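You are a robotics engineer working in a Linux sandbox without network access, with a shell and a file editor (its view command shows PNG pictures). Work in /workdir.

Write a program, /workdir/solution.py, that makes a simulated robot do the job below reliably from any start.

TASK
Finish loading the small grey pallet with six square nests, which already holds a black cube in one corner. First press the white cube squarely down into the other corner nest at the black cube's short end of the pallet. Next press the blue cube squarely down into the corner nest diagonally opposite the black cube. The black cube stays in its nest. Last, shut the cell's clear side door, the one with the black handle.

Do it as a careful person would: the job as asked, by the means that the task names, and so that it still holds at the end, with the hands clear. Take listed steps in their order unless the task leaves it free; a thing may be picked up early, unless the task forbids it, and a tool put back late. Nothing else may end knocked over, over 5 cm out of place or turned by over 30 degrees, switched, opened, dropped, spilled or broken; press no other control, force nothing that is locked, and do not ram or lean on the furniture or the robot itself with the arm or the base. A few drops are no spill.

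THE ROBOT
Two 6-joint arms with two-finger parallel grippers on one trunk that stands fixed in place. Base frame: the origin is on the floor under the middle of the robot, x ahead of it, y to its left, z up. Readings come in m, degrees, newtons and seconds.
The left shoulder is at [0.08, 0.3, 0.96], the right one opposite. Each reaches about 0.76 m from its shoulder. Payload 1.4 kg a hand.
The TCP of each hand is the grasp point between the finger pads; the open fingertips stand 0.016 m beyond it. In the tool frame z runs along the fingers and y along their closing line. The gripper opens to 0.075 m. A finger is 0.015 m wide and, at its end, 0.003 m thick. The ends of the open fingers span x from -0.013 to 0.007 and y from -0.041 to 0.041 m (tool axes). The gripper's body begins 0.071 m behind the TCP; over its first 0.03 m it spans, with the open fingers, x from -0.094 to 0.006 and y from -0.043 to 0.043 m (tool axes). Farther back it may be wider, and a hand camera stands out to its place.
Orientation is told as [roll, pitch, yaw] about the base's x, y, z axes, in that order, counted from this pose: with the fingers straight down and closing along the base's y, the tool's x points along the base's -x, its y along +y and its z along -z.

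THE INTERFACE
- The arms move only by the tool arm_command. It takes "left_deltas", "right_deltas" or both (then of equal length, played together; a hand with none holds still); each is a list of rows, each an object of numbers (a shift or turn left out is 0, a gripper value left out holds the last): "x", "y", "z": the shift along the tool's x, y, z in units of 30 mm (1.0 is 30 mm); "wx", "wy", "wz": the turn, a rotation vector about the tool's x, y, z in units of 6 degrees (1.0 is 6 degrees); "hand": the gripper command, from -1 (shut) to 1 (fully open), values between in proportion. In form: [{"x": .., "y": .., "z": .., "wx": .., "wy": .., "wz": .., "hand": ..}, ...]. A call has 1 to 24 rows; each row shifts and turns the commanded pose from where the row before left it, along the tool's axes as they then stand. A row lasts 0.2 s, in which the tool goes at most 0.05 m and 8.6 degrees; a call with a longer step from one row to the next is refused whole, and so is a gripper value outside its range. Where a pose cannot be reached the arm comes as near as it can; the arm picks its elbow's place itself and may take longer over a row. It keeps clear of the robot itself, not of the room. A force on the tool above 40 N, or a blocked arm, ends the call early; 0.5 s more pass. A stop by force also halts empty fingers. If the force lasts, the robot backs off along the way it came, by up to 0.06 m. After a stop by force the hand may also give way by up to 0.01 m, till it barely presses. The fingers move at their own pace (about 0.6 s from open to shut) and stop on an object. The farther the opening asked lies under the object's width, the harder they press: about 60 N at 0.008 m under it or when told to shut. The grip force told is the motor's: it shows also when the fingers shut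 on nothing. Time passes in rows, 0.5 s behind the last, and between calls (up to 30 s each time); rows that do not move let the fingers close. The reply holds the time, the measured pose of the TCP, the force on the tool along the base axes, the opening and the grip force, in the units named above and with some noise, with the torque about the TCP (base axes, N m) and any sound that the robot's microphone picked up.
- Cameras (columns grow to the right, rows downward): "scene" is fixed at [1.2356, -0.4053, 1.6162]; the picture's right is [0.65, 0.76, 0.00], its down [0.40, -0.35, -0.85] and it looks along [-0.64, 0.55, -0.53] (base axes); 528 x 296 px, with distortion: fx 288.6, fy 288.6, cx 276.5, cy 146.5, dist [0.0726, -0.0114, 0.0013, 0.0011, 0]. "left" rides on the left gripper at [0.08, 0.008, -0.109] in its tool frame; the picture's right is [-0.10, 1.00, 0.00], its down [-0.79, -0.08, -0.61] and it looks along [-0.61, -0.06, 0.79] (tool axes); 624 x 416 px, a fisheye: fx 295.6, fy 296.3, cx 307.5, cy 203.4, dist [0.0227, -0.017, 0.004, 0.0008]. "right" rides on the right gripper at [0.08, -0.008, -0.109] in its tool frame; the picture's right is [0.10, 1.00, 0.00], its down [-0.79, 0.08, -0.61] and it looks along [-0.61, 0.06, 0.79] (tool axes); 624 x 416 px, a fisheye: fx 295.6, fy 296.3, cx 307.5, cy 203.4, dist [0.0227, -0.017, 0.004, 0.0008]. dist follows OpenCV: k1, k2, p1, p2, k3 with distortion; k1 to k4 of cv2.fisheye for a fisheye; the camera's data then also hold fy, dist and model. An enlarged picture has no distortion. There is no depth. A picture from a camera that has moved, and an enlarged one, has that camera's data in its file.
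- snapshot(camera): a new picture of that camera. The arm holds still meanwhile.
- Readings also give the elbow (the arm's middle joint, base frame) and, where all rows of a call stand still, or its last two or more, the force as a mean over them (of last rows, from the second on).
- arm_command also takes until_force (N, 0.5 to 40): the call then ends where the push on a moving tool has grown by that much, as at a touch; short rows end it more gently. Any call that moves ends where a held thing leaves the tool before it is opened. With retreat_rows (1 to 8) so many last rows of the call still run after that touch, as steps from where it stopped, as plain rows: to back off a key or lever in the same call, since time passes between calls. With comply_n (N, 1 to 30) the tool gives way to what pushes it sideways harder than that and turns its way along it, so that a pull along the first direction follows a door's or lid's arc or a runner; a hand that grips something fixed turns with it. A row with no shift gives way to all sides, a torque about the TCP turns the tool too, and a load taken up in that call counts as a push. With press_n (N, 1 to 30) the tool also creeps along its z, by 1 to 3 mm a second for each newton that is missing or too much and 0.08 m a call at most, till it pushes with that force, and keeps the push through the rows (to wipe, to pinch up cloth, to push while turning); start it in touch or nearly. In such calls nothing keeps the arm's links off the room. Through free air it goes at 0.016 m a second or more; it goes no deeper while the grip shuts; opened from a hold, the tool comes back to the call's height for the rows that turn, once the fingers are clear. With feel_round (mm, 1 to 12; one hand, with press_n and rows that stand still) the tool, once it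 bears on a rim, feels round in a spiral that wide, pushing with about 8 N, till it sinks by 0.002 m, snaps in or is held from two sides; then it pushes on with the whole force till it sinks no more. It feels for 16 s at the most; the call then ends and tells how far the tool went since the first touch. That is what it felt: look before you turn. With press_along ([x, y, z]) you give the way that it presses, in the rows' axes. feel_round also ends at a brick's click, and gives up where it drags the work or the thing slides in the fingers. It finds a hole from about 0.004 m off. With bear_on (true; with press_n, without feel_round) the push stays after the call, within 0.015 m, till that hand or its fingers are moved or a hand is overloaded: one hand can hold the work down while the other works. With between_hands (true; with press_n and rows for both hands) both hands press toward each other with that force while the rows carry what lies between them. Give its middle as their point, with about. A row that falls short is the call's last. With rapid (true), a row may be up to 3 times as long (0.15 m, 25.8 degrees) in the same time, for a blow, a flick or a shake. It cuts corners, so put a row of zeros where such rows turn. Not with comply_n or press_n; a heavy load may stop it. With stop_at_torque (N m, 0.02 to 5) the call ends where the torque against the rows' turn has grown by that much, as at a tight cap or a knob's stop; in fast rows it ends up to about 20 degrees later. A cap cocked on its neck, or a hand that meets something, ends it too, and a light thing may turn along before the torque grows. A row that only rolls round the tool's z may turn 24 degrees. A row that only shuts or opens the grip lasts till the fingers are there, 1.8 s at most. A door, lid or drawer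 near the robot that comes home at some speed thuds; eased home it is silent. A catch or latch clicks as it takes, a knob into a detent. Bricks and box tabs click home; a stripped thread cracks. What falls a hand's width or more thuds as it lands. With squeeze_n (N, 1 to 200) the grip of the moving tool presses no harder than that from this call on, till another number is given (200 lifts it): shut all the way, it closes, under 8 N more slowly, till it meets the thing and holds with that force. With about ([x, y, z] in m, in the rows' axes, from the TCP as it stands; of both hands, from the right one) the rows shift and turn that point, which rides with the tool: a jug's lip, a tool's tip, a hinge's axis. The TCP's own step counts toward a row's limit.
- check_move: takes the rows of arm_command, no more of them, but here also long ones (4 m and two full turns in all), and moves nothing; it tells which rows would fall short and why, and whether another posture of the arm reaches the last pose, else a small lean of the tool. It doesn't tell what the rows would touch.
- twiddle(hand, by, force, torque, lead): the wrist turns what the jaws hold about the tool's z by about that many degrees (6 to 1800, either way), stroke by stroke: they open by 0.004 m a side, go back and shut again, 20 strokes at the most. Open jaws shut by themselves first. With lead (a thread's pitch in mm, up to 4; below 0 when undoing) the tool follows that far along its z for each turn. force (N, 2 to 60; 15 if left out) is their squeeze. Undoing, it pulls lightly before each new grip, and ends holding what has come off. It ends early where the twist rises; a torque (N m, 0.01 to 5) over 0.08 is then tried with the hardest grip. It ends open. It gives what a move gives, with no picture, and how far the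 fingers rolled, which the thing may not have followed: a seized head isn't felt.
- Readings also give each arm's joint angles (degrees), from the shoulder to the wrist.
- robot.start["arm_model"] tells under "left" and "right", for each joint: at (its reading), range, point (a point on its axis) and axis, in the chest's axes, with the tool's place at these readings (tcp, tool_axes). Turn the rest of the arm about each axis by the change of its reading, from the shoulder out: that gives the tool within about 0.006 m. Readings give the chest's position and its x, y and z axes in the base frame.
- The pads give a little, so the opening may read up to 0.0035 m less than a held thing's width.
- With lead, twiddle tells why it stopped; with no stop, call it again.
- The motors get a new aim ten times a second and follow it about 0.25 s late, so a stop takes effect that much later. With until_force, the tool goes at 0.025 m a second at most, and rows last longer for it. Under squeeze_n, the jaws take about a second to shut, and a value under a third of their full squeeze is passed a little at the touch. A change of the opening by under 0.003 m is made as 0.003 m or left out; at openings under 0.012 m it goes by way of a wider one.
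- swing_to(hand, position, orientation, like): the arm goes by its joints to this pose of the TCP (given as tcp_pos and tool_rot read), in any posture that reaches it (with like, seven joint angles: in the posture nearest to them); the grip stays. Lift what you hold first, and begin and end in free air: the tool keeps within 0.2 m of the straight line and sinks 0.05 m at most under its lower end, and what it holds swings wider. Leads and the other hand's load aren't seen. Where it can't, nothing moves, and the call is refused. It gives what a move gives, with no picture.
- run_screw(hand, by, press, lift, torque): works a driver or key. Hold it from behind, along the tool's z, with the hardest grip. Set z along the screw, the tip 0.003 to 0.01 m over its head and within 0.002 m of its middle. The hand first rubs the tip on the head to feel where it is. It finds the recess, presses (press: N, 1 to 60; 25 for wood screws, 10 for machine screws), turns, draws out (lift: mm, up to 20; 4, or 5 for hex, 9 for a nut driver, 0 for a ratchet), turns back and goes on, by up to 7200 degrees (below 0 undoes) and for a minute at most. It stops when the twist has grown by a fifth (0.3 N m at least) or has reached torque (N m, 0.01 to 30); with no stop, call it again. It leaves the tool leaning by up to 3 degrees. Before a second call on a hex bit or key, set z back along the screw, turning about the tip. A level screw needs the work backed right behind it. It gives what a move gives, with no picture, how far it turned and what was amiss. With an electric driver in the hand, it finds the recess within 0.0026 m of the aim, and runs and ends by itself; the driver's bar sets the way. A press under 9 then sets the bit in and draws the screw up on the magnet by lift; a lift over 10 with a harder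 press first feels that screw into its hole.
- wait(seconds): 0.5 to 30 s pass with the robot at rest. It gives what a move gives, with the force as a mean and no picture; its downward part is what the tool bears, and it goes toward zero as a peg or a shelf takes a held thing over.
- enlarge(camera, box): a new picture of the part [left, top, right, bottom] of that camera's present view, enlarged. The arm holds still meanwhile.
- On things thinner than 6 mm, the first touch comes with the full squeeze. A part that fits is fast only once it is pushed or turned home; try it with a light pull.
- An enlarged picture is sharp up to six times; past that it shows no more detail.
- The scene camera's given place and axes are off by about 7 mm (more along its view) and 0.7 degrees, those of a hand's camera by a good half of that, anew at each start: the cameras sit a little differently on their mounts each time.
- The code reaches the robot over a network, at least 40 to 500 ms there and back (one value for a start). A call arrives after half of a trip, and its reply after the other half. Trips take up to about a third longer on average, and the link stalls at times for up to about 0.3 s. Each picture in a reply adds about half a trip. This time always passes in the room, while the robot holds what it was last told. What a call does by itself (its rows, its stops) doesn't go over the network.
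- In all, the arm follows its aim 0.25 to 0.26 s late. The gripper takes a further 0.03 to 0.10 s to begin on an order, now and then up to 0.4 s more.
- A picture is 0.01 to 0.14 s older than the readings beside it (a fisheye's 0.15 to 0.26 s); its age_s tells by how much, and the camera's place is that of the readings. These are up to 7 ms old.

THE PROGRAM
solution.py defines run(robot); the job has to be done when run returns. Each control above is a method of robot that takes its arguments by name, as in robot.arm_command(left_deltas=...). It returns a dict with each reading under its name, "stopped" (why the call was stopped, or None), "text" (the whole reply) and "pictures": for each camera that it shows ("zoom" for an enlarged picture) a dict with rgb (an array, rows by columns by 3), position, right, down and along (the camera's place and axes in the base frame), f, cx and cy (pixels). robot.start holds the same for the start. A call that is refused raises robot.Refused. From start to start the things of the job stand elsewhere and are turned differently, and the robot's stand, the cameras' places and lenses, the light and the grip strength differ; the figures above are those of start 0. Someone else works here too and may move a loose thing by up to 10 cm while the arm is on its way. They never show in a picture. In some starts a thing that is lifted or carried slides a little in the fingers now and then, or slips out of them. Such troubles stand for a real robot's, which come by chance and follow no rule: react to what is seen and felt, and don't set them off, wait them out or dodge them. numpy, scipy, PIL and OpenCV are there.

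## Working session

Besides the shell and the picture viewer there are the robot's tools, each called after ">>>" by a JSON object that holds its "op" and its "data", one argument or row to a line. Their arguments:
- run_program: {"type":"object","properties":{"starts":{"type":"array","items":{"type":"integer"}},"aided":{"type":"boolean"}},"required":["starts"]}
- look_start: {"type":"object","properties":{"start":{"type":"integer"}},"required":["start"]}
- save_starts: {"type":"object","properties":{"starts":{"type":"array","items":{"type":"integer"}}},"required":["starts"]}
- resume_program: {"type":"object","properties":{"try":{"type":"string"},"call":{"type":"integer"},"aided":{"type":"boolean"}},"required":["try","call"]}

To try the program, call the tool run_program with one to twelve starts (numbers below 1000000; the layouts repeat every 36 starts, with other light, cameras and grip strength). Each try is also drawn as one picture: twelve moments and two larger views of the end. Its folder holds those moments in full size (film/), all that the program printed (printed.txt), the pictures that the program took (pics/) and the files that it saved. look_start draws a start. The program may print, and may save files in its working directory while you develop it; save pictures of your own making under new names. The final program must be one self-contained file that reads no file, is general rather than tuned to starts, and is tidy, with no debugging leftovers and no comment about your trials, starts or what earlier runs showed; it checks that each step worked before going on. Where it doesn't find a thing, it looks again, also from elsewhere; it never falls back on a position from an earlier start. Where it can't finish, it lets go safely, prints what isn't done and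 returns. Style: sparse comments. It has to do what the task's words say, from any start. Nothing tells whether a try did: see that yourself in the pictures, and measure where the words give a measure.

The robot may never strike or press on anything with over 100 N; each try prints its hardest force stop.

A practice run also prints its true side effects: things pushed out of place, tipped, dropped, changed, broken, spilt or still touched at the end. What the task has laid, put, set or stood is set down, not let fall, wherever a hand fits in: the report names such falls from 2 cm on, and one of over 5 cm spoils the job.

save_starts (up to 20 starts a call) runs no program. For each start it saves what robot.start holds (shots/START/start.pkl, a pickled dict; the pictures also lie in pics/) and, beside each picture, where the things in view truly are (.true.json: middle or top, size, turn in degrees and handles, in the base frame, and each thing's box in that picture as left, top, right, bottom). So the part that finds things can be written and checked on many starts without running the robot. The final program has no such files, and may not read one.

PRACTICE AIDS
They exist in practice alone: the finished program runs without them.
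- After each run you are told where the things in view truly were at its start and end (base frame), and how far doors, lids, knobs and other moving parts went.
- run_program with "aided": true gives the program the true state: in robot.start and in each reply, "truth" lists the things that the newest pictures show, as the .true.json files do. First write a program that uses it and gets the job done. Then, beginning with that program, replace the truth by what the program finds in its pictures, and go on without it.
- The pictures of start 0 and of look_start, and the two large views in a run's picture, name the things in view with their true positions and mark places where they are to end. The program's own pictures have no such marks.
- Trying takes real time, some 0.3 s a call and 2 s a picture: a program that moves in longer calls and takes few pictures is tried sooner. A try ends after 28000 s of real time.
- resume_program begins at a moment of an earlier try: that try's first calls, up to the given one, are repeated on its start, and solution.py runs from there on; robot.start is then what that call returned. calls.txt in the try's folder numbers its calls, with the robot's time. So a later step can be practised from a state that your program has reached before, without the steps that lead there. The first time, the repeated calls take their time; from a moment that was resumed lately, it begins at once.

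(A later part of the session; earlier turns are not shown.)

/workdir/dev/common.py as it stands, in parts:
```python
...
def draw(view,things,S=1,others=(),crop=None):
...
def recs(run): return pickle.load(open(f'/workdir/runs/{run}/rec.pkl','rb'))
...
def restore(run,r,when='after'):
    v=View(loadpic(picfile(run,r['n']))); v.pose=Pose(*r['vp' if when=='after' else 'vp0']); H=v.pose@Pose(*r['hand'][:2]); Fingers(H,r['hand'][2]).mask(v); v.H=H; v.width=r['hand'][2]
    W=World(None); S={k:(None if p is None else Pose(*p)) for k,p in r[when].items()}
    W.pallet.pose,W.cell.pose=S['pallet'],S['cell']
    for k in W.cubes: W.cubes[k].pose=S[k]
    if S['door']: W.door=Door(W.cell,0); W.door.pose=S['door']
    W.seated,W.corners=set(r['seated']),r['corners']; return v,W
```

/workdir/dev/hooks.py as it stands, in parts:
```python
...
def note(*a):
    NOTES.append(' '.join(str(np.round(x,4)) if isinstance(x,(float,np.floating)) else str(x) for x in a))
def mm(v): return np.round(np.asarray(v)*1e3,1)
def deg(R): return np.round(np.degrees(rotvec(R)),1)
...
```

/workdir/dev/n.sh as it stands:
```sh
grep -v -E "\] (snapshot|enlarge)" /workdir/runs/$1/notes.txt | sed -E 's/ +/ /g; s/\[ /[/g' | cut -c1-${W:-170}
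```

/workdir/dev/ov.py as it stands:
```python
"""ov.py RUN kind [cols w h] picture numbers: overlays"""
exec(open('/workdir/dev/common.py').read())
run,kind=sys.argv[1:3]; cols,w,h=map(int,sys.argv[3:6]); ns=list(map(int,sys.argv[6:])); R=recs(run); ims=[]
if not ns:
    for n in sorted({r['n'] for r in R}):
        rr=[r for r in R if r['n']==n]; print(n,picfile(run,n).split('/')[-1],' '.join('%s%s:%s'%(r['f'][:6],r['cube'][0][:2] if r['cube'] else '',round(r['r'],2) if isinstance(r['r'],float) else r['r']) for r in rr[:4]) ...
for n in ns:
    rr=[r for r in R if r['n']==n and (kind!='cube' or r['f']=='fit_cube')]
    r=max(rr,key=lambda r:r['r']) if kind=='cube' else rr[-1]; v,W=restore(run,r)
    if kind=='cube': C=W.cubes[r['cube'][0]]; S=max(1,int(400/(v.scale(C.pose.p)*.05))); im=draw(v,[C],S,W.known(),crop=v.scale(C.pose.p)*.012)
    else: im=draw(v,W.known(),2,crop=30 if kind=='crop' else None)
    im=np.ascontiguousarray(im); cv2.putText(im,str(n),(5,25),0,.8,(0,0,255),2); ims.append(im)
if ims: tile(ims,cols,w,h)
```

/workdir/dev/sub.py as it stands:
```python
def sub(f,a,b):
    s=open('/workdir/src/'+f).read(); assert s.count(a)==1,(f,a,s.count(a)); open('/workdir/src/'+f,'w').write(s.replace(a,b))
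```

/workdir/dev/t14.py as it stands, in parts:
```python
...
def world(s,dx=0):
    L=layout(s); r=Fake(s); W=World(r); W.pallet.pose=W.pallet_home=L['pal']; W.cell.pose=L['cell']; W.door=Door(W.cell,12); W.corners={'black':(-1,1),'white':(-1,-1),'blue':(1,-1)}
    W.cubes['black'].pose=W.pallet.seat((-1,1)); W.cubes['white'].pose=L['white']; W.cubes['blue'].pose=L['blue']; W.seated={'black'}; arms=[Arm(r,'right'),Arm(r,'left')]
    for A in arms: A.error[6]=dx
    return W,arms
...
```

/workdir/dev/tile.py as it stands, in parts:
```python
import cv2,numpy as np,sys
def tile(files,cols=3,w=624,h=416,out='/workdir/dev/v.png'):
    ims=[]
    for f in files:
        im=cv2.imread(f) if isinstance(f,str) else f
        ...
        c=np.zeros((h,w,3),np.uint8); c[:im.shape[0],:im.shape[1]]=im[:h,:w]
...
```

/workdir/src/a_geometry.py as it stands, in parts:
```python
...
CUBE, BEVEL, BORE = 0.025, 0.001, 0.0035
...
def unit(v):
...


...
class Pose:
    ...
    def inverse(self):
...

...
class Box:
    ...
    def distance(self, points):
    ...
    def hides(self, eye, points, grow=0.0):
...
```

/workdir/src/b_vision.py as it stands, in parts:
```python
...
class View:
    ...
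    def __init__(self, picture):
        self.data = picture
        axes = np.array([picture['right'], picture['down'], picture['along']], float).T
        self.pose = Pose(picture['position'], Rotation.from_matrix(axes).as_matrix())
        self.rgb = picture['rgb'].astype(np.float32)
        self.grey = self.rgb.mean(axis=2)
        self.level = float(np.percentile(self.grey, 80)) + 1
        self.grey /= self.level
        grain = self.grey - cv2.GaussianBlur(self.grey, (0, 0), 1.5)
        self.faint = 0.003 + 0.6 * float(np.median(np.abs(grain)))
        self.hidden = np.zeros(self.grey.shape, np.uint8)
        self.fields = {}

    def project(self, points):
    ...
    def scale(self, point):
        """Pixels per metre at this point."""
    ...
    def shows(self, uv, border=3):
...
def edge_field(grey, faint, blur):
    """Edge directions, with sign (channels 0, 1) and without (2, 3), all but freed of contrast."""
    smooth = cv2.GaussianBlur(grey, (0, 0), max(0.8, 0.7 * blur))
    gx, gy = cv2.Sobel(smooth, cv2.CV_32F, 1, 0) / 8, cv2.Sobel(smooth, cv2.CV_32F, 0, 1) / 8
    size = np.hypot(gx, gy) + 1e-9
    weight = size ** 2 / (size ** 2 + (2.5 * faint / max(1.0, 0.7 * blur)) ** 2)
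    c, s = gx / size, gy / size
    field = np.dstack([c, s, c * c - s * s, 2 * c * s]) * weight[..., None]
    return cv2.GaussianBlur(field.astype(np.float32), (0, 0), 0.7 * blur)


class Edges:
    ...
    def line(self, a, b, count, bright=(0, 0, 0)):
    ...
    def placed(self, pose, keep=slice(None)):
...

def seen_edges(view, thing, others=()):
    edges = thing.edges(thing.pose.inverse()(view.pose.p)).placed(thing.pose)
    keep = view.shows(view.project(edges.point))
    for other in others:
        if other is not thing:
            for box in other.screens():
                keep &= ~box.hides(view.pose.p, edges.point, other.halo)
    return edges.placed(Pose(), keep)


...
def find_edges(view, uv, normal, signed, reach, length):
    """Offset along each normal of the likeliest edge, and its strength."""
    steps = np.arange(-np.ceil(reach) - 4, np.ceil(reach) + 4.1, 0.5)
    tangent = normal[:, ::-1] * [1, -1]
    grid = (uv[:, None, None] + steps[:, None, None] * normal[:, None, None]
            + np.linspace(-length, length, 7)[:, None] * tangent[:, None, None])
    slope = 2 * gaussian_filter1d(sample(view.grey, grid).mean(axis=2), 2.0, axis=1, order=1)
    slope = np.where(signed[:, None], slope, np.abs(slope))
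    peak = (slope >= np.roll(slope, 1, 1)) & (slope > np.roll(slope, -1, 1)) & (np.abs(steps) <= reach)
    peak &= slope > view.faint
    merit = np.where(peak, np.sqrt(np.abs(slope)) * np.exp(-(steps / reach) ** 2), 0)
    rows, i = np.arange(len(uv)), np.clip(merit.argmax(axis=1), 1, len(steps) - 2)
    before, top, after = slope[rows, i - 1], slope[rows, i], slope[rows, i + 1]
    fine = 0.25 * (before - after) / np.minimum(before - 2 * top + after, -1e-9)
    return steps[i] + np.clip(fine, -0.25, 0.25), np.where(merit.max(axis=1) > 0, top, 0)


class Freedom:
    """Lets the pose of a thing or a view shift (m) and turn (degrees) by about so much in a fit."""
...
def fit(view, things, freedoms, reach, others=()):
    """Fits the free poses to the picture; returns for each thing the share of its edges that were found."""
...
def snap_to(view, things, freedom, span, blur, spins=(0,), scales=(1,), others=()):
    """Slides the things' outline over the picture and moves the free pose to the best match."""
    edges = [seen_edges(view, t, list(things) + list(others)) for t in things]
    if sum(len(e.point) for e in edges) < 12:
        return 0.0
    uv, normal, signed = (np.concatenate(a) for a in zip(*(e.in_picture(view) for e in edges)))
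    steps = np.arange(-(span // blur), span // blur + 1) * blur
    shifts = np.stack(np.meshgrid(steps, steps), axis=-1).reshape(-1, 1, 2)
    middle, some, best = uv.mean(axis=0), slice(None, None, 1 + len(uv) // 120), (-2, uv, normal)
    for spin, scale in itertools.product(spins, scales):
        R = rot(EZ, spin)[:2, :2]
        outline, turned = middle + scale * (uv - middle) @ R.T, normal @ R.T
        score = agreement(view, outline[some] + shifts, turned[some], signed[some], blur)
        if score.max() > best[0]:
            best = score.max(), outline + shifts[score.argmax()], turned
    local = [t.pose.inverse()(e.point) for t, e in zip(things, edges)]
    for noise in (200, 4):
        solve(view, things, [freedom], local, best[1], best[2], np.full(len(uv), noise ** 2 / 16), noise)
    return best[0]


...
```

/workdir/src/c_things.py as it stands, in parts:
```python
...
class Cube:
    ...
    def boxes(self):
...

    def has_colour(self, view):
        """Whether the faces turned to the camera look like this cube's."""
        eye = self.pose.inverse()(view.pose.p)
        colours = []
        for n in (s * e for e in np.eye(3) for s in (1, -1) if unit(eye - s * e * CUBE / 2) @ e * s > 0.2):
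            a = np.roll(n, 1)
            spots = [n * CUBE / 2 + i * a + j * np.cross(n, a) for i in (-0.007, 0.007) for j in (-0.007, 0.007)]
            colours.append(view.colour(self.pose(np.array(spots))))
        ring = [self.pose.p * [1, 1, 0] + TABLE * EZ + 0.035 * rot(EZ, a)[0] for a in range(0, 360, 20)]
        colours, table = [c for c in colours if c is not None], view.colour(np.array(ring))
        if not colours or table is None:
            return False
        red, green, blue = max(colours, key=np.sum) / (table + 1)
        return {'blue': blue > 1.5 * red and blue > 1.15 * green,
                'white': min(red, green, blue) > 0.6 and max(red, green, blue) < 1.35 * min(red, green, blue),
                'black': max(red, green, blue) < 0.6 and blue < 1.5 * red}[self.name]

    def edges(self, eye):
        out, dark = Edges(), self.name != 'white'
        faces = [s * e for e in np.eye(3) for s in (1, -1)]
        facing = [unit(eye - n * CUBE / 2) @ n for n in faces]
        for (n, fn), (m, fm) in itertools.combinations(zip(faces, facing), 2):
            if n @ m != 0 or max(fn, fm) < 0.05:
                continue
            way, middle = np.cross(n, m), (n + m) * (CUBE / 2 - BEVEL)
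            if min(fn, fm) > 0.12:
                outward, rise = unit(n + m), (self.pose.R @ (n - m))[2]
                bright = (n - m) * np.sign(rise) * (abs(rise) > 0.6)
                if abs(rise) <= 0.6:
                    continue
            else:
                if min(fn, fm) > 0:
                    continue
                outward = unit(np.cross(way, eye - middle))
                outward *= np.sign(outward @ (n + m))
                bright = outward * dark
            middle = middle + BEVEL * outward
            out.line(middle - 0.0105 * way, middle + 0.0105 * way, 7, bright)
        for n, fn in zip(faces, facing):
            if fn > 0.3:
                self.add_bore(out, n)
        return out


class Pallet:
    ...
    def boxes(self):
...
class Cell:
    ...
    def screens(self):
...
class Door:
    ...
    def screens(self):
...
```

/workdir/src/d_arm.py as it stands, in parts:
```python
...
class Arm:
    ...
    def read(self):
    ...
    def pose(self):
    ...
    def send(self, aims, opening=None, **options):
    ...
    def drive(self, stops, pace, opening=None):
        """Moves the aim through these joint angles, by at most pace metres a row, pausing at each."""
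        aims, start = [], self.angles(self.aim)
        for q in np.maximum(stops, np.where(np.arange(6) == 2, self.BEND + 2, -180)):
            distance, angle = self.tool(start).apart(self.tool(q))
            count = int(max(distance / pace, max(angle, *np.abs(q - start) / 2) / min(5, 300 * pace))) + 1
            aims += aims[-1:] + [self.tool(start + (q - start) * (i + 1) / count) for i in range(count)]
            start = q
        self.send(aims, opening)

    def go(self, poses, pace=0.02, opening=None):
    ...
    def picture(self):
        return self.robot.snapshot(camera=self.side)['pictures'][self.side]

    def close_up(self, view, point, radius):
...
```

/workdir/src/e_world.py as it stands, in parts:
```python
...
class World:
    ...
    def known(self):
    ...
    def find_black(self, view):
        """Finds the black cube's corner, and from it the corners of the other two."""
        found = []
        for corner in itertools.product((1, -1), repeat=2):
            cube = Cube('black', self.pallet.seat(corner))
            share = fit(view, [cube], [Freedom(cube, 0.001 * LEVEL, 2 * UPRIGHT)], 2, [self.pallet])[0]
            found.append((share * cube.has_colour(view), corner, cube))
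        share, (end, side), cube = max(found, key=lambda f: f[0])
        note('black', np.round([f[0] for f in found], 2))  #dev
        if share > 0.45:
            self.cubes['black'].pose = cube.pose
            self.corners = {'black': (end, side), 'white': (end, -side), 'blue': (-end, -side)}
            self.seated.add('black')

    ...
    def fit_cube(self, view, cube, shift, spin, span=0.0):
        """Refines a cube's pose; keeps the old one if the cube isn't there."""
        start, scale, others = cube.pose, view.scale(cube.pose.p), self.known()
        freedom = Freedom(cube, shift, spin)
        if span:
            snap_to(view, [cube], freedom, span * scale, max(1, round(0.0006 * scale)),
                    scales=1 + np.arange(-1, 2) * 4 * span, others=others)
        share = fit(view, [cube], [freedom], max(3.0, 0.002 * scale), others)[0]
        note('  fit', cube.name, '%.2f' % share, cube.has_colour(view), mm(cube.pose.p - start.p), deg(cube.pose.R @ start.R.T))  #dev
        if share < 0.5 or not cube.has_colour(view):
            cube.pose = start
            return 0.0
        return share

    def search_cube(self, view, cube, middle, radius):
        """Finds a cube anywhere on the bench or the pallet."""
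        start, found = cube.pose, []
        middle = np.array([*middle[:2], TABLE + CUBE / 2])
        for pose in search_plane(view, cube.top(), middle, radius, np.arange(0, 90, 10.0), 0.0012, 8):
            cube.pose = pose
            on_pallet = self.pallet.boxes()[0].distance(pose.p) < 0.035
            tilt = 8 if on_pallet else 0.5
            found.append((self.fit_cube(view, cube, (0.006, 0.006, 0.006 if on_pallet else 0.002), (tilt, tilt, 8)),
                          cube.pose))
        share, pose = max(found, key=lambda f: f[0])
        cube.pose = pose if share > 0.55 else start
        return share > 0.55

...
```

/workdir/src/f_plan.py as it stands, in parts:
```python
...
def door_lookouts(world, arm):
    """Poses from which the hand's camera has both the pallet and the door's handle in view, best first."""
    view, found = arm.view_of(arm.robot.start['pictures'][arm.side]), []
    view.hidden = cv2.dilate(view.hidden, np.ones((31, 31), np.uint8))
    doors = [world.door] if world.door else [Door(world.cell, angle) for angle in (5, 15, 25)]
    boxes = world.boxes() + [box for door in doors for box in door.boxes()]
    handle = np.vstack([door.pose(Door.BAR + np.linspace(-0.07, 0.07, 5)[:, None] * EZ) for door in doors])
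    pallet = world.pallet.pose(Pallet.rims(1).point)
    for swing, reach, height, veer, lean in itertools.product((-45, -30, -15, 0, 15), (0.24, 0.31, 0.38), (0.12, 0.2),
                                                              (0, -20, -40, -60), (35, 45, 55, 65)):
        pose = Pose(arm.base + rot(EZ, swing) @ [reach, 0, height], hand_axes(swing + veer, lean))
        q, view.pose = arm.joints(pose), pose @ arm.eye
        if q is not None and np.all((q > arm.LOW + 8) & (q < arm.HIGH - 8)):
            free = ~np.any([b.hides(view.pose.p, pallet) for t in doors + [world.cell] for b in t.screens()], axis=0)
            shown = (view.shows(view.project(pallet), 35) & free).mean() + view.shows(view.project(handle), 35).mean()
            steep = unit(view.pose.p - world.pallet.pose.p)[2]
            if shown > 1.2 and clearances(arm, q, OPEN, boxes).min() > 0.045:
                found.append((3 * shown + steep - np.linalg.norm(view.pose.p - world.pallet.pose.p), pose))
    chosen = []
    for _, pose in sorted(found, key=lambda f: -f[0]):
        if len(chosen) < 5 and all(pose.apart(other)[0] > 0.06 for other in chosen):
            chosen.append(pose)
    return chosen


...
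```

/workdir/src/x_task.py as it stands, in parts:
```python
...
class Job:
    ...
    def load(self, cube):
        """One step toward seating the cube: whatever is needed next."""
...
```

```bash
cd /workdir && python3 dev/ov.py 016_start20 cube 1 1 1 | head -50; dev/n.sh 016_start20 | sed -n '/plan blue/,$p' | grep -v "fit blue 0.[0-4]" | head -70
```

```text
3 007_right.png lock:True find_b:None find_c:None fit_cuwh:0.95
4 011_right.png lock:True fit_cuwh:0.75
5 014_right.png lock:True fit_cuwh:0.75
6 015_zoom.png fit_cuwh:0.88
7 017_right.png lock:True fit_cuwh:0.78
8 020_right.png lock:True fit_cuwh:0.71
9 022_right.png lock:True fit_cuwh:0.71
10 024_right.png lock:True
11 026_zoom.png fit_cuwh:0.72
12 028_right.png lock:True
13 029_zoom.png fit_cuwh:0.83
14 032_right.png lock:True
15 033_zoom.png fit_cuwh:0.83
16 035_right.png lock:True fit_cuwh:0.75
17 038_right.png lock:True fit_cuwh:0.6 fit_cuwh:0.6 fit_cuwh:0.7
18 046_right.png lock:True fit_cuwh:0.9
19 047_zoom.png fit_cuwh:0.88
20 051_right.png lock:True fit_cubl:0.99
21 053_right.png lock:True fit_cubl:0.98
22 054_zoom.png fit_cubl:0.0
23 056_right.png lock:None fit_cubl:0.85
24 059_right.png lock:None fit_cubl:0.6
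25 061_right.png lock:None fit_cubl:0.95
26 064_right.png lock:True find_c:None fit_cubl:0.0 fit_cubl:0.0
27 066_right.png lock:True fit_cubl:1.0
28 069_right.png lock:None fit_cubl:1.0
29 070_zoom.png fit_cubl:0.0
30 072_right.png lock:None fit_cubl:0.85
31 074_right.png lock:None
32 075_zoom.png fit_cubl:0.0 fit_cubl:0.78 fit_cubl:0.0 fit_cubl:0.93
33 078_right.png lock:True
34 079_zoom.png fit_cubl:0.7
35 081_right.png lock:True
36 082_zoom.png fit_cubl:0.73
37 085_right.png lock:True fit_cubl:0.63
38 087_right.png lock:True fit_cubl:0.67
39 090_right.png lock:True fit_cubl:0.0 fit_cubl:0.0 fit_cubl:0.0
40 093_right.png lock:True
41 102_right.png lock:True find_c:None fit_cubl:0.0 fit_cubl:0.0
42 105_right.png lock:True fit_cubl:0.88
43 108_right.png lock:True fit_cubl:0.88
44 109_zoom.png fit_cubl:0.0
45 111_right.png lock:True fit_cubl:0.0 fit_cubl:0.0 fit_cubl:0.0
46 113_right.png lock:True find_c:None fit_cubl:0.0 fit_cubl:0.0
47 116_right.png lock:True fit_cubl:0.9
48 118_right.png lock:True fit_cubl:0.9
49 119_zoom.png fit_cubl:0.0
50 121_right.png lock:True fit_cubl:0.88
51 124_right.png lock:True fit_cubl:0.88
52 126_right.png lock:True fit_cubl:0.88
== plan blue (4.4, array([-4.2, 0. , 13.8]), np.float64(46.0))
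route 13.5 (0.048, 0, 0)
 lock 0.98 d [-2.5 7.6 -0.3] [0.2 0. -0. ] spread 4.7 0.6
 fit blue 0.99 True [0.2 -0.2 -0.1] [-0. -0.1 1.3]
take 0.018 miss [-26.4 3.8 44.2] [-0.2 -0.2 -1.4] trim [-0.05 -0.18 -0.06 0.13 -0.18 -0.22]
 lock 0.92 d [-2.2 0.6 -1.8] [0. -0.1 0.1] spread 2.6 0.4
 fit blue 0.98 True [0.4 0.3 0.1] [0. -0. 0.1]
take 0 miss [-3.7 3.8 16.7] [0.1 0.3 0.1] trim [-0.38 -0.26 0.37 -0.5 -0.13 -0.43]
 fit blue 0.85 True [-2.4 -0. -3.8] [-0. 0. 0.1]
take 0 miss [2. 0.8 2.4] [0.1 -0. -0.2] trim [-0.43 -0.05 -0.38 0.12 -0.13 -0.64]
 fit blue 0.60 True [0.8 -0.5 1.1] [0. -0. -1.1]
take 0 miss [0.4 -0.9 -6.4] [-0.1 0.1 1. ] trim [-0.31 -0.65 -0.41 0.65 -0.13 -0.57]
 fit blue 0.95 True [0.5 1.9 1.6] [-0. 0. 1.4]
take None miss [-0.2 -2.6 5. ] [-0.2 -0.3 -1. ] trim [-0.21 -0.37 0.44 -0.23 -0.32 -0.12]
TROUBLE the hand does not get to the blue cube
route 12.2 (0.048, 0, 0)
 lock 0.91 d [6.6 -10.2 7.5] [-0. -1. -0.2] spread 5.1 0.7
cell [0.92 0.53 0.45 0.47 0.4 ] [582.2 87.4 880. ] -44.6525
 fit blue 0.95 True [1.3 -0.5 -0.2] [0. -0. 3.9]
== plan blue (4.4, array([-4.2, -0. , 13.8]), np.float64(46.0))
route 24.0 (0.048, 0, 0)
 lock 0.98 d [-7.2 8. -8.9] [-0.1 1. -0.1] spread 4.9 0.6
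 fit blue 1.00 True [0.3 -0.5 0.8] [-0. -0.1 1.1]
take 0.018 miss [-30.8 6.3 35.1] [-0.1 0.7 -1.1] trim [-0.21 -0.37 0.44 -0.23 -0.32 -0.12]
 fit blue 1.00 True [1.2 -0.8 0.4] [-0. 0. -0.2]
take 0 miss [-1.6 1.6 17.8] [-0. 0.2 -0.2] trim [-0.37 -0.45 0.74 -0.59 0.07 -0.49]
 fit blue 0.85 True [-2.5 -0.3 -1.3] [-0. 0. -0.2]
take 0 miss [1.4 1. 0.9] [0.1 0.1 0.3] trim [-0.39 -0.22 0.25 -0.46 -0.06 -0.53]
width 23.9
 fit blue 0.78 True [-0.2 0.7 3.7] [-0.2 -1.1 -1. ]
 fit blue 0.51 False [-0.2 1. 6. ] [-0.3 0.2 0.1]
 fit blue 0.93 True [0.4 0.9 0.9] [-0.3 -0.5 -0.9]
 fit blue 0.63 True [-0.3 0.9 -0.6] [0.1 -1.2 -0.3]
 fit blue 0.66 True [-3.2 0.4 -1.6] [0.5 -1.1 0.2]
route 8.1 (0.048, 0, 0)
 lock 0.84 d [8.3 -4.1 1. ] [0.5 -0.1 -0.2] spread 3.8 0.6
 fit blue 0.70 True [0. 0.1 0. ] [0.2 -0. -0.1]
miss [4.6 -9.9 30.8] 10.0 grip [-5.5 -0.6 12.4] F [8.1 0.9 0.6] trim [-0.39 -0.22 0.25 -0.46 -0.06 -0.53]
 lock 0.93 d [-1.3 -0.4 -1. ] [-0. 0.2 0.1] spread 2.4 0.4
 fit blue 0.73 True [0.1 0. 0. ] [0. -0.2 -0.1]
miss [-2.7 -3.4 9.2] 3.5 grip [-5.6 -0.6 12.4] F [-5.2 -0.6 -0.2] trim [-0.06 -0.28 0.03 -0.05 0.18 -0.28]
 lock 0.97 d [-0.3 0.5 -0.4] [-0. 0.1 0. ] spread 2.2 0.4
 fit blue 0.63 True [0.3 0. -0.1] [0. -0.3 0.1]
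miss [0.9 0.1 12.8] 0.9 grip [-5.7 -0.4 12.5] F [3.1 0.6 3. ] trim [-0.04 -0.28 0.22 -0.23 0.07 -0.17]
 lock 0.96 d [0.3 -0.5 2.1] [0. -0.1 0.1] spread 2.2 0.4
 fit blue 0.67 True [0.1 0.1 0. ] [0.1 -0.2 -0.1]
miss [0.5 -0.6 13.6] 0.7 grip [-5.9 -0.4 12.5] F [-0.1 -1. 2.1] trim [-0.06 -0.29 0.22 -0.21 0.08 -0.08]
 lock 0.88 d [-0.1 0.4 -1.5] [-0. 0.1 0. ] spread 2.3 0.4
 fit blue 0.60 False [-0. -0. -0.1] [0.1 -0.1 -0. ]
 fit blue 0.60 False [-0.1 -0.2 -0.1] [0.1 -0.4 -0.3]
 fit blue 0.53 False [-0.5 -0.8 1.9] [-1.3 1. -0.3]
 fit blue 0.53 False [-0.2 -0.4 -1.7] [0.8 -1.2 -0.3]
TROUBLE the blue cube is not seen in the fingers
route 5.1 (0.048, 0, 0)
 lock 0.92 d [0.1 2.8 -0.7] [-0. 0.1 0. ] spread 2.9 0.5
route 37.9 (0.048, 0, 0)
 lock 0.94 d [-2. -6.2 -0.3] [-0.4 -0.4 0.5] spread 4.3 0.6
cell [0.93 0.51 0.42 0.55 0.59] [583. 87.2 880. ] -44.7088
 fit blue 0.98 True [1.3 0.6 -0.6] [0. -0. -2.7]
== plan blue (4.4, array([-3.4, -0. , 14.2]), np.float64(46.0))
route 22.2 (0.048, 0, 0)
 lock 0.93 d [-1.2 4.9 0.2] [0.3 0.5 -0.1] spread 4.1 0.6
 fit blue 0.88 True [-0.1 0.4 -0.3] [0. -0. -0.5]
take 0.018 miss [-26.2 -0.1 43.5] [0.3 0.6 0.2] trim [-0.44 -0.04 -0.19 0.22 -0.04 -0.48]
 lock 0.88 d [-0.7 0.1 1.5] [0.1 0.1 0. ] spread 2.6 0.4
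 fit blue 0.88 True [0.1 0.5 -0.5] [-0. -0. -0.2]
take 0 miss [-1.6 0.3 17.5] [0.3 0.6 0.5] trim [-0.41 -0.42 0.14 -0.19 -0.44 -0.38]
 lock 0.92 d [0.9 0. -1. ] [-0. -0.2 -0. ] spread 2.3 0.4
 fit blue 0.88 False [-0.1 -0.1 -0.2] [0. -0.1 0.4]
 fit blue 0.88 False [-0.5 0.7 -0.3] [0. -0. -2.8]
```

```bash
cd /workdir && python3 dev/ov.py 016_start20 cube 5 320 320 4 5 6 7 11 13 16 17 21 22 23 24 25 32 34 37 39 43 44 45
```

```text
(no output)
```

View /workdir/dev/v.png

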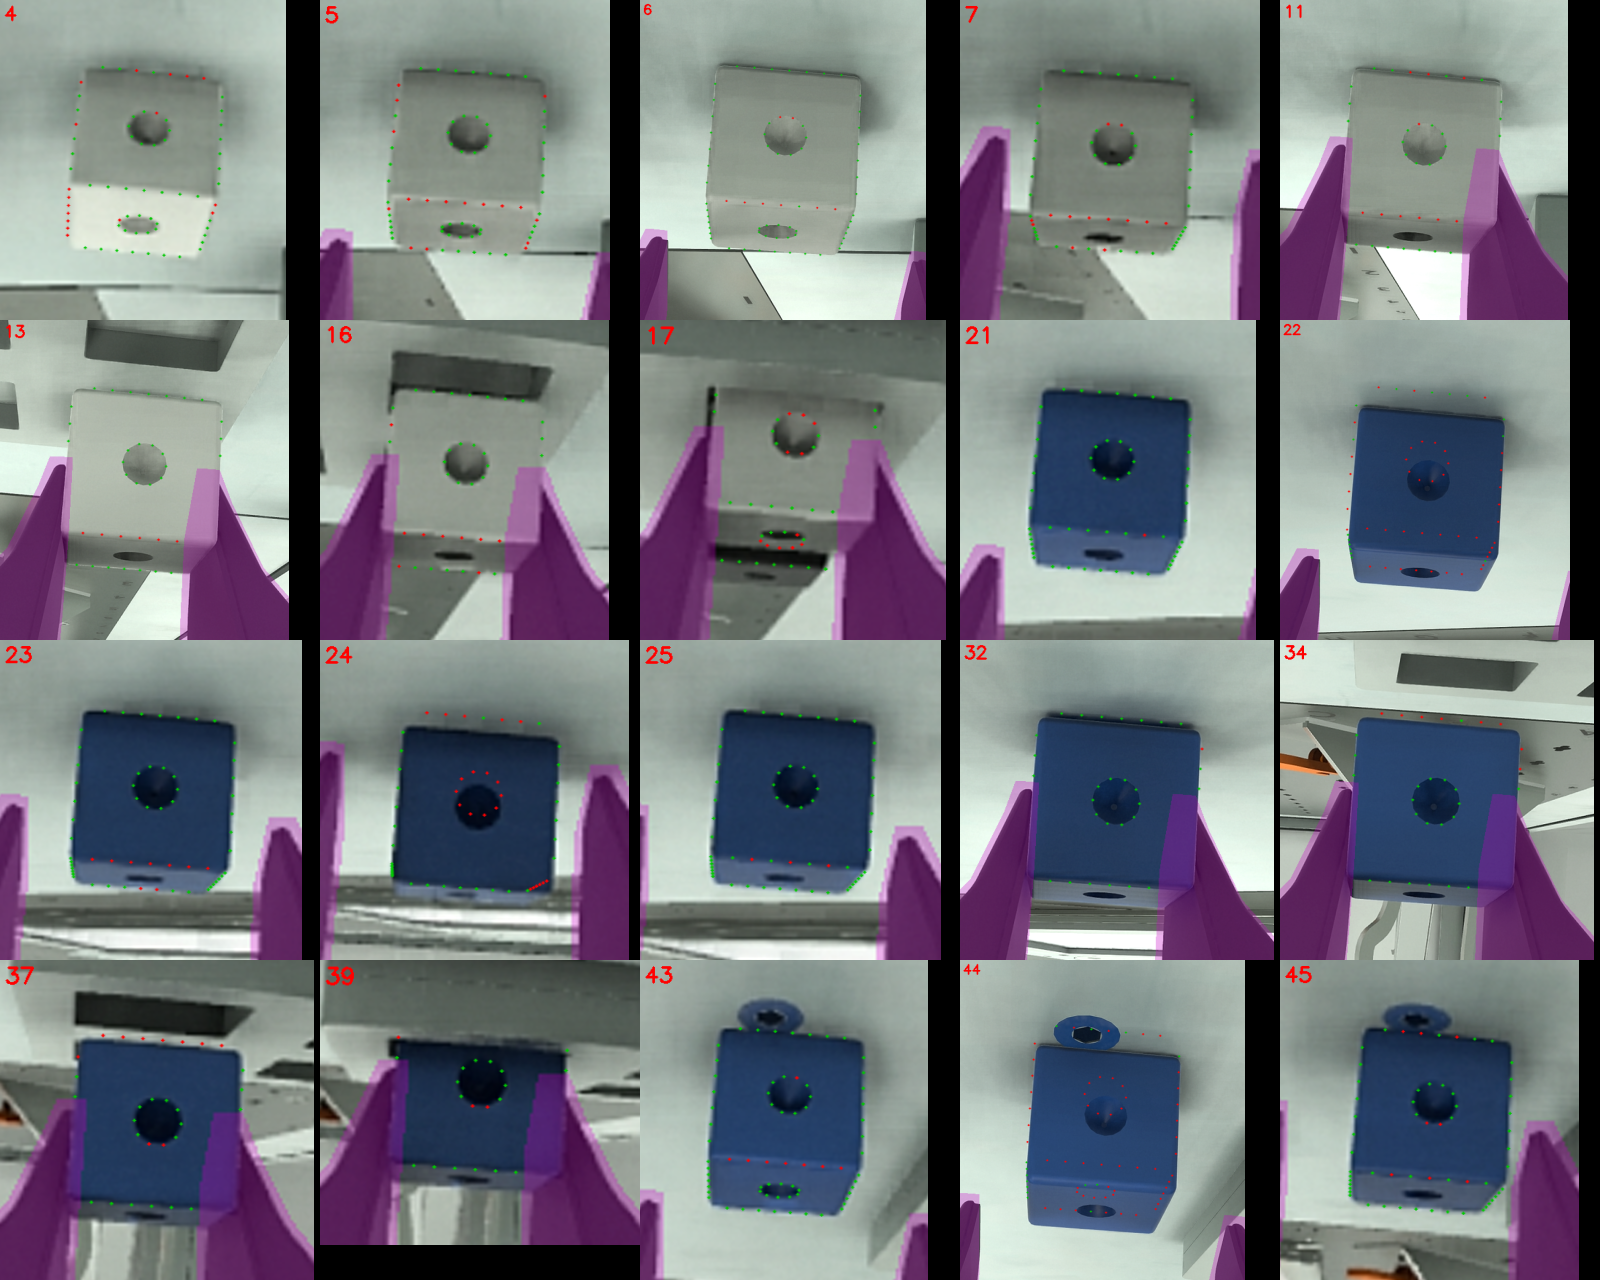

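```bash
cd /workdir && python3 - <<'E'
import json,numpy as np,pickle
np.set_printoptions(precision=4,suppress=True,linewidth=200)
for f in ('014_right','015_zoom','053_right','054_zoom','069_right','070_zoom','108_right','109_zoom'):
    c=json.load(open(f'runs/016_start20/pics/{f}.json')); print(f,np.array(c['position']),np.array(c['along']),{k:v for k,v in c.items() if k not in('position','along','right','down','dist')})
import cv2; print(cv2.imread('runs/016_start20/pics/054_zoom.png').shape)
E
sed -n 50,58p runs/016_start20/calls.txt | cut -c1-200
```

```text
014_right [ 0.4522 -0.0572  0.9576] [ 0.8039  0.59   -0.0758] {'f': 295.6, 'cx': 307.5, 'cy': 203.4, 'fy': 296.3, 'model': 'fisheye', 'age_s': 0.207}
015_zoom [ 0.4521 -0.0571  0.9576] [ 0.8039  0.5899 -0.076 ] {'f': 1323.9, 'cx': 324.6, 'cy': 648.1, 'age_s': 0.223}
053_right [ 0.5721 -0.2939  0.9549] [ 0.955   0.2963 -0.0161] {'f': 295.6, 'cx': 307.5, 'cy': 203.4, 'fy': 296.3, 'model': 'fisheye', 'age_s': 0.216}
054_zoom [ 0.5721 -0.2939  0.9547] [ 0.955   0.2961 -0.0166] {'f': 1346.9, 'cx': 344.9, 'cy': 643.6, 'age_s': 0.222}
069_right [ 0.5756 -0.2952  0.9556] [ 0.9563  0.2923 -0.0101] {'f': 295.6, 'cx': 307.5, 'cy': 203.4, 'fy': 296.3, 'model': 'fisheye', 'age_s': 0.214}
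070_zoom [ 0.5756 -0.2952  0.9556] [ 0.9563  0.2922 -0.0103] {'f': 1326.4, 'cx': 314.5, 'cy': 650.5, 'age_s': 0.227}
108_right [ 0.5502 -0.3067  0.9621] [ 0.6562  0.7454 -0.1178] {'f': 295.6, 'cx': 307.5, 'cy': 203.4, 'fy': 296.3, 'model': 'fisheye', 'age_s': 0.235}
109_zoom [ 0.5502 -0.307   0.962 ] [ 0.6566  0.7451 -0.1177] {'f': 1346.9, 'cx': 314.6, 'cy': 652.7, 'age_s': 0.208}
(624, 624, 3)
50 72.7 s arm_command
51 72.8 s snapshot
52 76.3 s arm_command
53 76.4 s snapshot
54 80.7 s arm_command
55 80.8 s snapshot
56 83.2 s arm_command
57 83.3 s snapshot
58 83.5 s enlarge
```

```bash
cd /workdir && cat > dev/t18.py <<'E'
exec(open('/workdir/dev/common.py').read())
run='016_start20'; R=recs(run)
r=[r for r in R if r['n']==24 and r['f']=='fit_cube'][0]; print(r['args'],r['k'])
v,W=restore(run,r,'before'); C=W.cubes['blue']; p0=C.pose; sc=v.scale(C.pose.p); ims=[draw(v,[C],4,crop=30)]
F=Freedom(C,*r['args']); span=r['k']['span']
print(snap_to(v,[C],F,span*sc,max(1,round(.0006*sc)),scales=1+np.arange(-1,2)*4*span),mm(C.pose.p-p0.p),sc); ims.append(draw(v,[C],4,crop=30))
print(fit(v,[C],[F],max(3,.002*sc)),mm(C.pose.p-p0.p)); ims.append(draw(v,[C],4,crop=30))
tile(ims,3,400,400)
E
python3 dev/t18.py
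```

```text
[(0.004, 0.004, np.float64(0.0022753363343083408)), (0.5, 0.5, 5)] {'span': np.float64(0.009550672668616682)}
0.7157884949423245 [2.4 0.2 1.6] 2236.6318103641734
[np.float64(0.5961538461538461)] [ 0.8 -0.5  1.1]
```

View /workdir/dev/v.png

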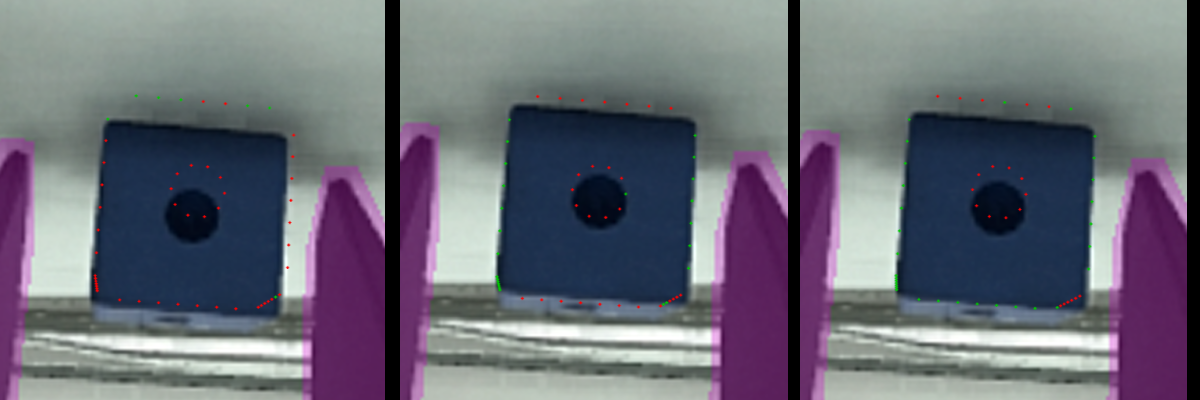

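```bash
cd /workdir && python3 - <<'E'
exec(open('dev/sub.py').read())
sub('b_vision.py','''    peak &= slope > view.faint
''','''    peak &= slope - np.maximum(np.minimum(np.roll(slope, 7, 1), np.roll(slope, -7, 1)), 0) > view.faint
''')
sub('b_vision.py','''    smooth = cv2.GaussianBlur(grey, (0, 0), max(0.8, 0.7 * blur))
    gx, gy = cv2.Sobel(smooth, cv2.CV_32F, 1, 0) / 8, cv2.Sobel(smooth, cv2.CV_32F, 0, 1) / 8
    size = np.hypot(gx, gy) + 1e-9
    weight = size ** 2 / (size ** 2 + (2.5 * faint / max(1.0, 0.7 * blur)) ** 2)
    c, s = gx / size, gy / size
''','''    smooth = cv2.GaussianBlur(grey, (0, 0), max(0.8, 0.7 * blur))
    gx, gy = cv2.Sobel(smooth, cv2.CV_32F, 1, 0) / 8, cv2.Sobel(smooth, cv2.CV_32F, 0, 1) / 8
    size = np.hypot(gx, gy) + 1e-9
    c, s = gx / size, gy / size
    sharp = size - cv2.morphologyEx(size, cv2.MORPH_OPEN, np.ones((2 * int(2.5 + blur) + 1,) * 2, np.uint8))
    weight = sharp ** 2 / (sharp ** 2 + (2.2 * faint / max(1.0, 0.7 * blur)) ** 2)
''')
sub('b_vision.py','np.full(len(uv), noise ** 2 / 16)','np.full(len(uv), noise ** 2 / 3)')
s=open('src/c_things.py').read()
a=s.index("            if min(fn, fm) > 0.12:"); b=s.index("        for n, fn in zip(faces, facing):\n            if fn > 0.3")
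s=s[:a]+'''            across = np.cross(way, unit(eye - middle))
            outward = unit(n + m) if min(fn, fm) > 0 else unit(across) * np.sign(across @ (n + m))
            if min(fn, fm) <= 0 or abs(self.pose.R[2] @ (n - m)) > 0.6:
                middle = middle + BEVEL * outward
                out.line(middle - 0.0105 * way, middle + 0.0105 * way, int(8.5 * np.linalg.norm(across)),
                         outward * (dark and min(fn, fm) <= 0))
'''+s[b:]
a=s.index("    def has_colour"); b=s.index("    def edges(self, eye):\n        out, dark")
s=s[:a]+'''    def has_colour(self, view, others):
        """Whether the faces turned to the camera look like this cube's."""
        eye, spots = self.pose.inverse()(view.pose.p), []
        for n in (s * e for e in np.eye(3) for s in (1, -1) if unit(eye - s * e * CUBE / 2) @ e * s > 0.2):
            a = np.roll(n, 1)
            spots += [n * CUBE / 2 + i * a + j * np.cross(n, a) for i in (-0.007, 0.007) for j in (-0.007, 0.007)]
        spots = self.pose(np.array(spots))
        colour = view.colour(spots[unhidden(view, spots, [t for t in others if t is not self])])
        if colour is None:
            return False
        red, green, blue = colour / view.white
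        note('    colour', self.name, np.round([red, green, blue], 2))  #dev
        if blue > 1.6 * red + 0.02 and blue > 1.15 * green:
            return self.name == 'blue'
        return self.name == ('white' if green > 0.4 else 'black')

'''+s[b:]
open('src/c_things.py','w').write(s)
sub('b_vision.py','''        self.grey /= self.level
''','''        self.grey /= self.level
        self.white = self.level * np.median(self.rgb[self.grey > 0.6] / self.grey[self.grey > 0.6, None], axis=0) / self.level
''')
sub('b_vision.py','''        self.white = self.level * np.median(self.rgb[self.grey > 0.6] / self.grey[self.grey > 0.6, None], axis=0) / self.level
''','''        self.white = np.median((self.rgb / (self.grey[..., None] + 1e-3))[self.grey > 0.6][::7], axis=0)
''')
sub('b_vision.py','''def seen_edges(view, thing, others=()):
    edges = thing.edges(thing.pose.inverse()(view.pose.p)).placed(thing.pose)
    keep = view.shows(view.project(edges.point))
    for other in others:
        if other is not thing:
            for box in other.screens():
                keep &= ~box.hides(view.pose.p, edges.point, other.halo)
    return edges.placed(Pose(), keep)
''','''def unhidden(view, points, others, border=3):
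    keep = view.shows(view.project(points), border)
    for other in others:
        for box in other.screens():
            keep &= ~box.hides(view.pose.p, points, other.halo)
    return keep


def seen_edges(view, thing, others=()):
    edges = thing.edges(thing.pose.inverse()(view.pose.p)).placed(thing.pose)
    return edges.placed(Pose(), unhidden(view, edges.point, [t for t in others if t is not thing]))
''')
sub('f_plan.py','''            free = ~np.any([b.hides(view.pose.p, pallet) for t in doors + [world.cell] for b in t.screens()], axis=0)
            shown = (view.shows(view.project(pallet), 35) & free).mean() + view.shows(view.project(handle), 35).mean()
''','''            shown = unhidden(view, pallet, doors + [world.cell], 35).mean() + unhidden(view, handle, [], 35).mean()
''')
sub('e_world.py','cube.has_colour(view), corner','cube.has_colour(view, [self.pallet]), corner')
sub('e_world.py','''cube.has_colour(view), mm(cube.pose.p - start.p), deg(cube.pose.R @ start.R.T))  #dev
        if share < 0.5 or not cube.has_colour(view):''','''mm(cube.pose.p - start.p), deg(cube.pose.R @ start.R.T))  #dev
        if share < 0.5:''')
sub('e_world.py','''            found.append((self.fit_cube(view, cube, (0.006, 0.006, 0.006 if on_pallet else 0.002), (tilt, tilt, 8)),
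                          cube.pose))
''','''            share = self.fit_cube(view, cube, (0.006, 0.006, 0.006 if on_pallet else 0.002), (tilt, tilt, 8))
            found.append((share and share * cube.has_colour(view, self.known()), cube.pose))
''')
sub('e_world.py','''            on_pallet = self.pallet.boxes()[0].distance(pose.p) < 0.035
''','''            on_pallet = self.pallet.boxes()[0].distance(pose.p) < 0.035
''')
sub('d_arm.py','''        self.send(aims, opening)
''','''        self.send(aims + aims[-1:] * 2, opening)
''')
sub('d_arm.py','''        return self.robot.snapshot(camera=self.side)['pictures'][self.side]
''','''        self.reading = self.robot.snapshot(camera=self.side)
        return self.reading['pictures'][self.side]
''')
E
python3 dev/t18.py; python3 dev/build.py
```

```text
[(0.004, 0.004, np.float64(0.0022753363343083408)), (0.5, 0.5, 5)] {'span': np.float64(0.009550672668616682)}
0.8527549530417722 [-2.5 -1.4  4.4] 2236.6318103641734
[np.float64(0.7843137254901961)] [ 0.8 -0.3  3.3]
1566 lines
```

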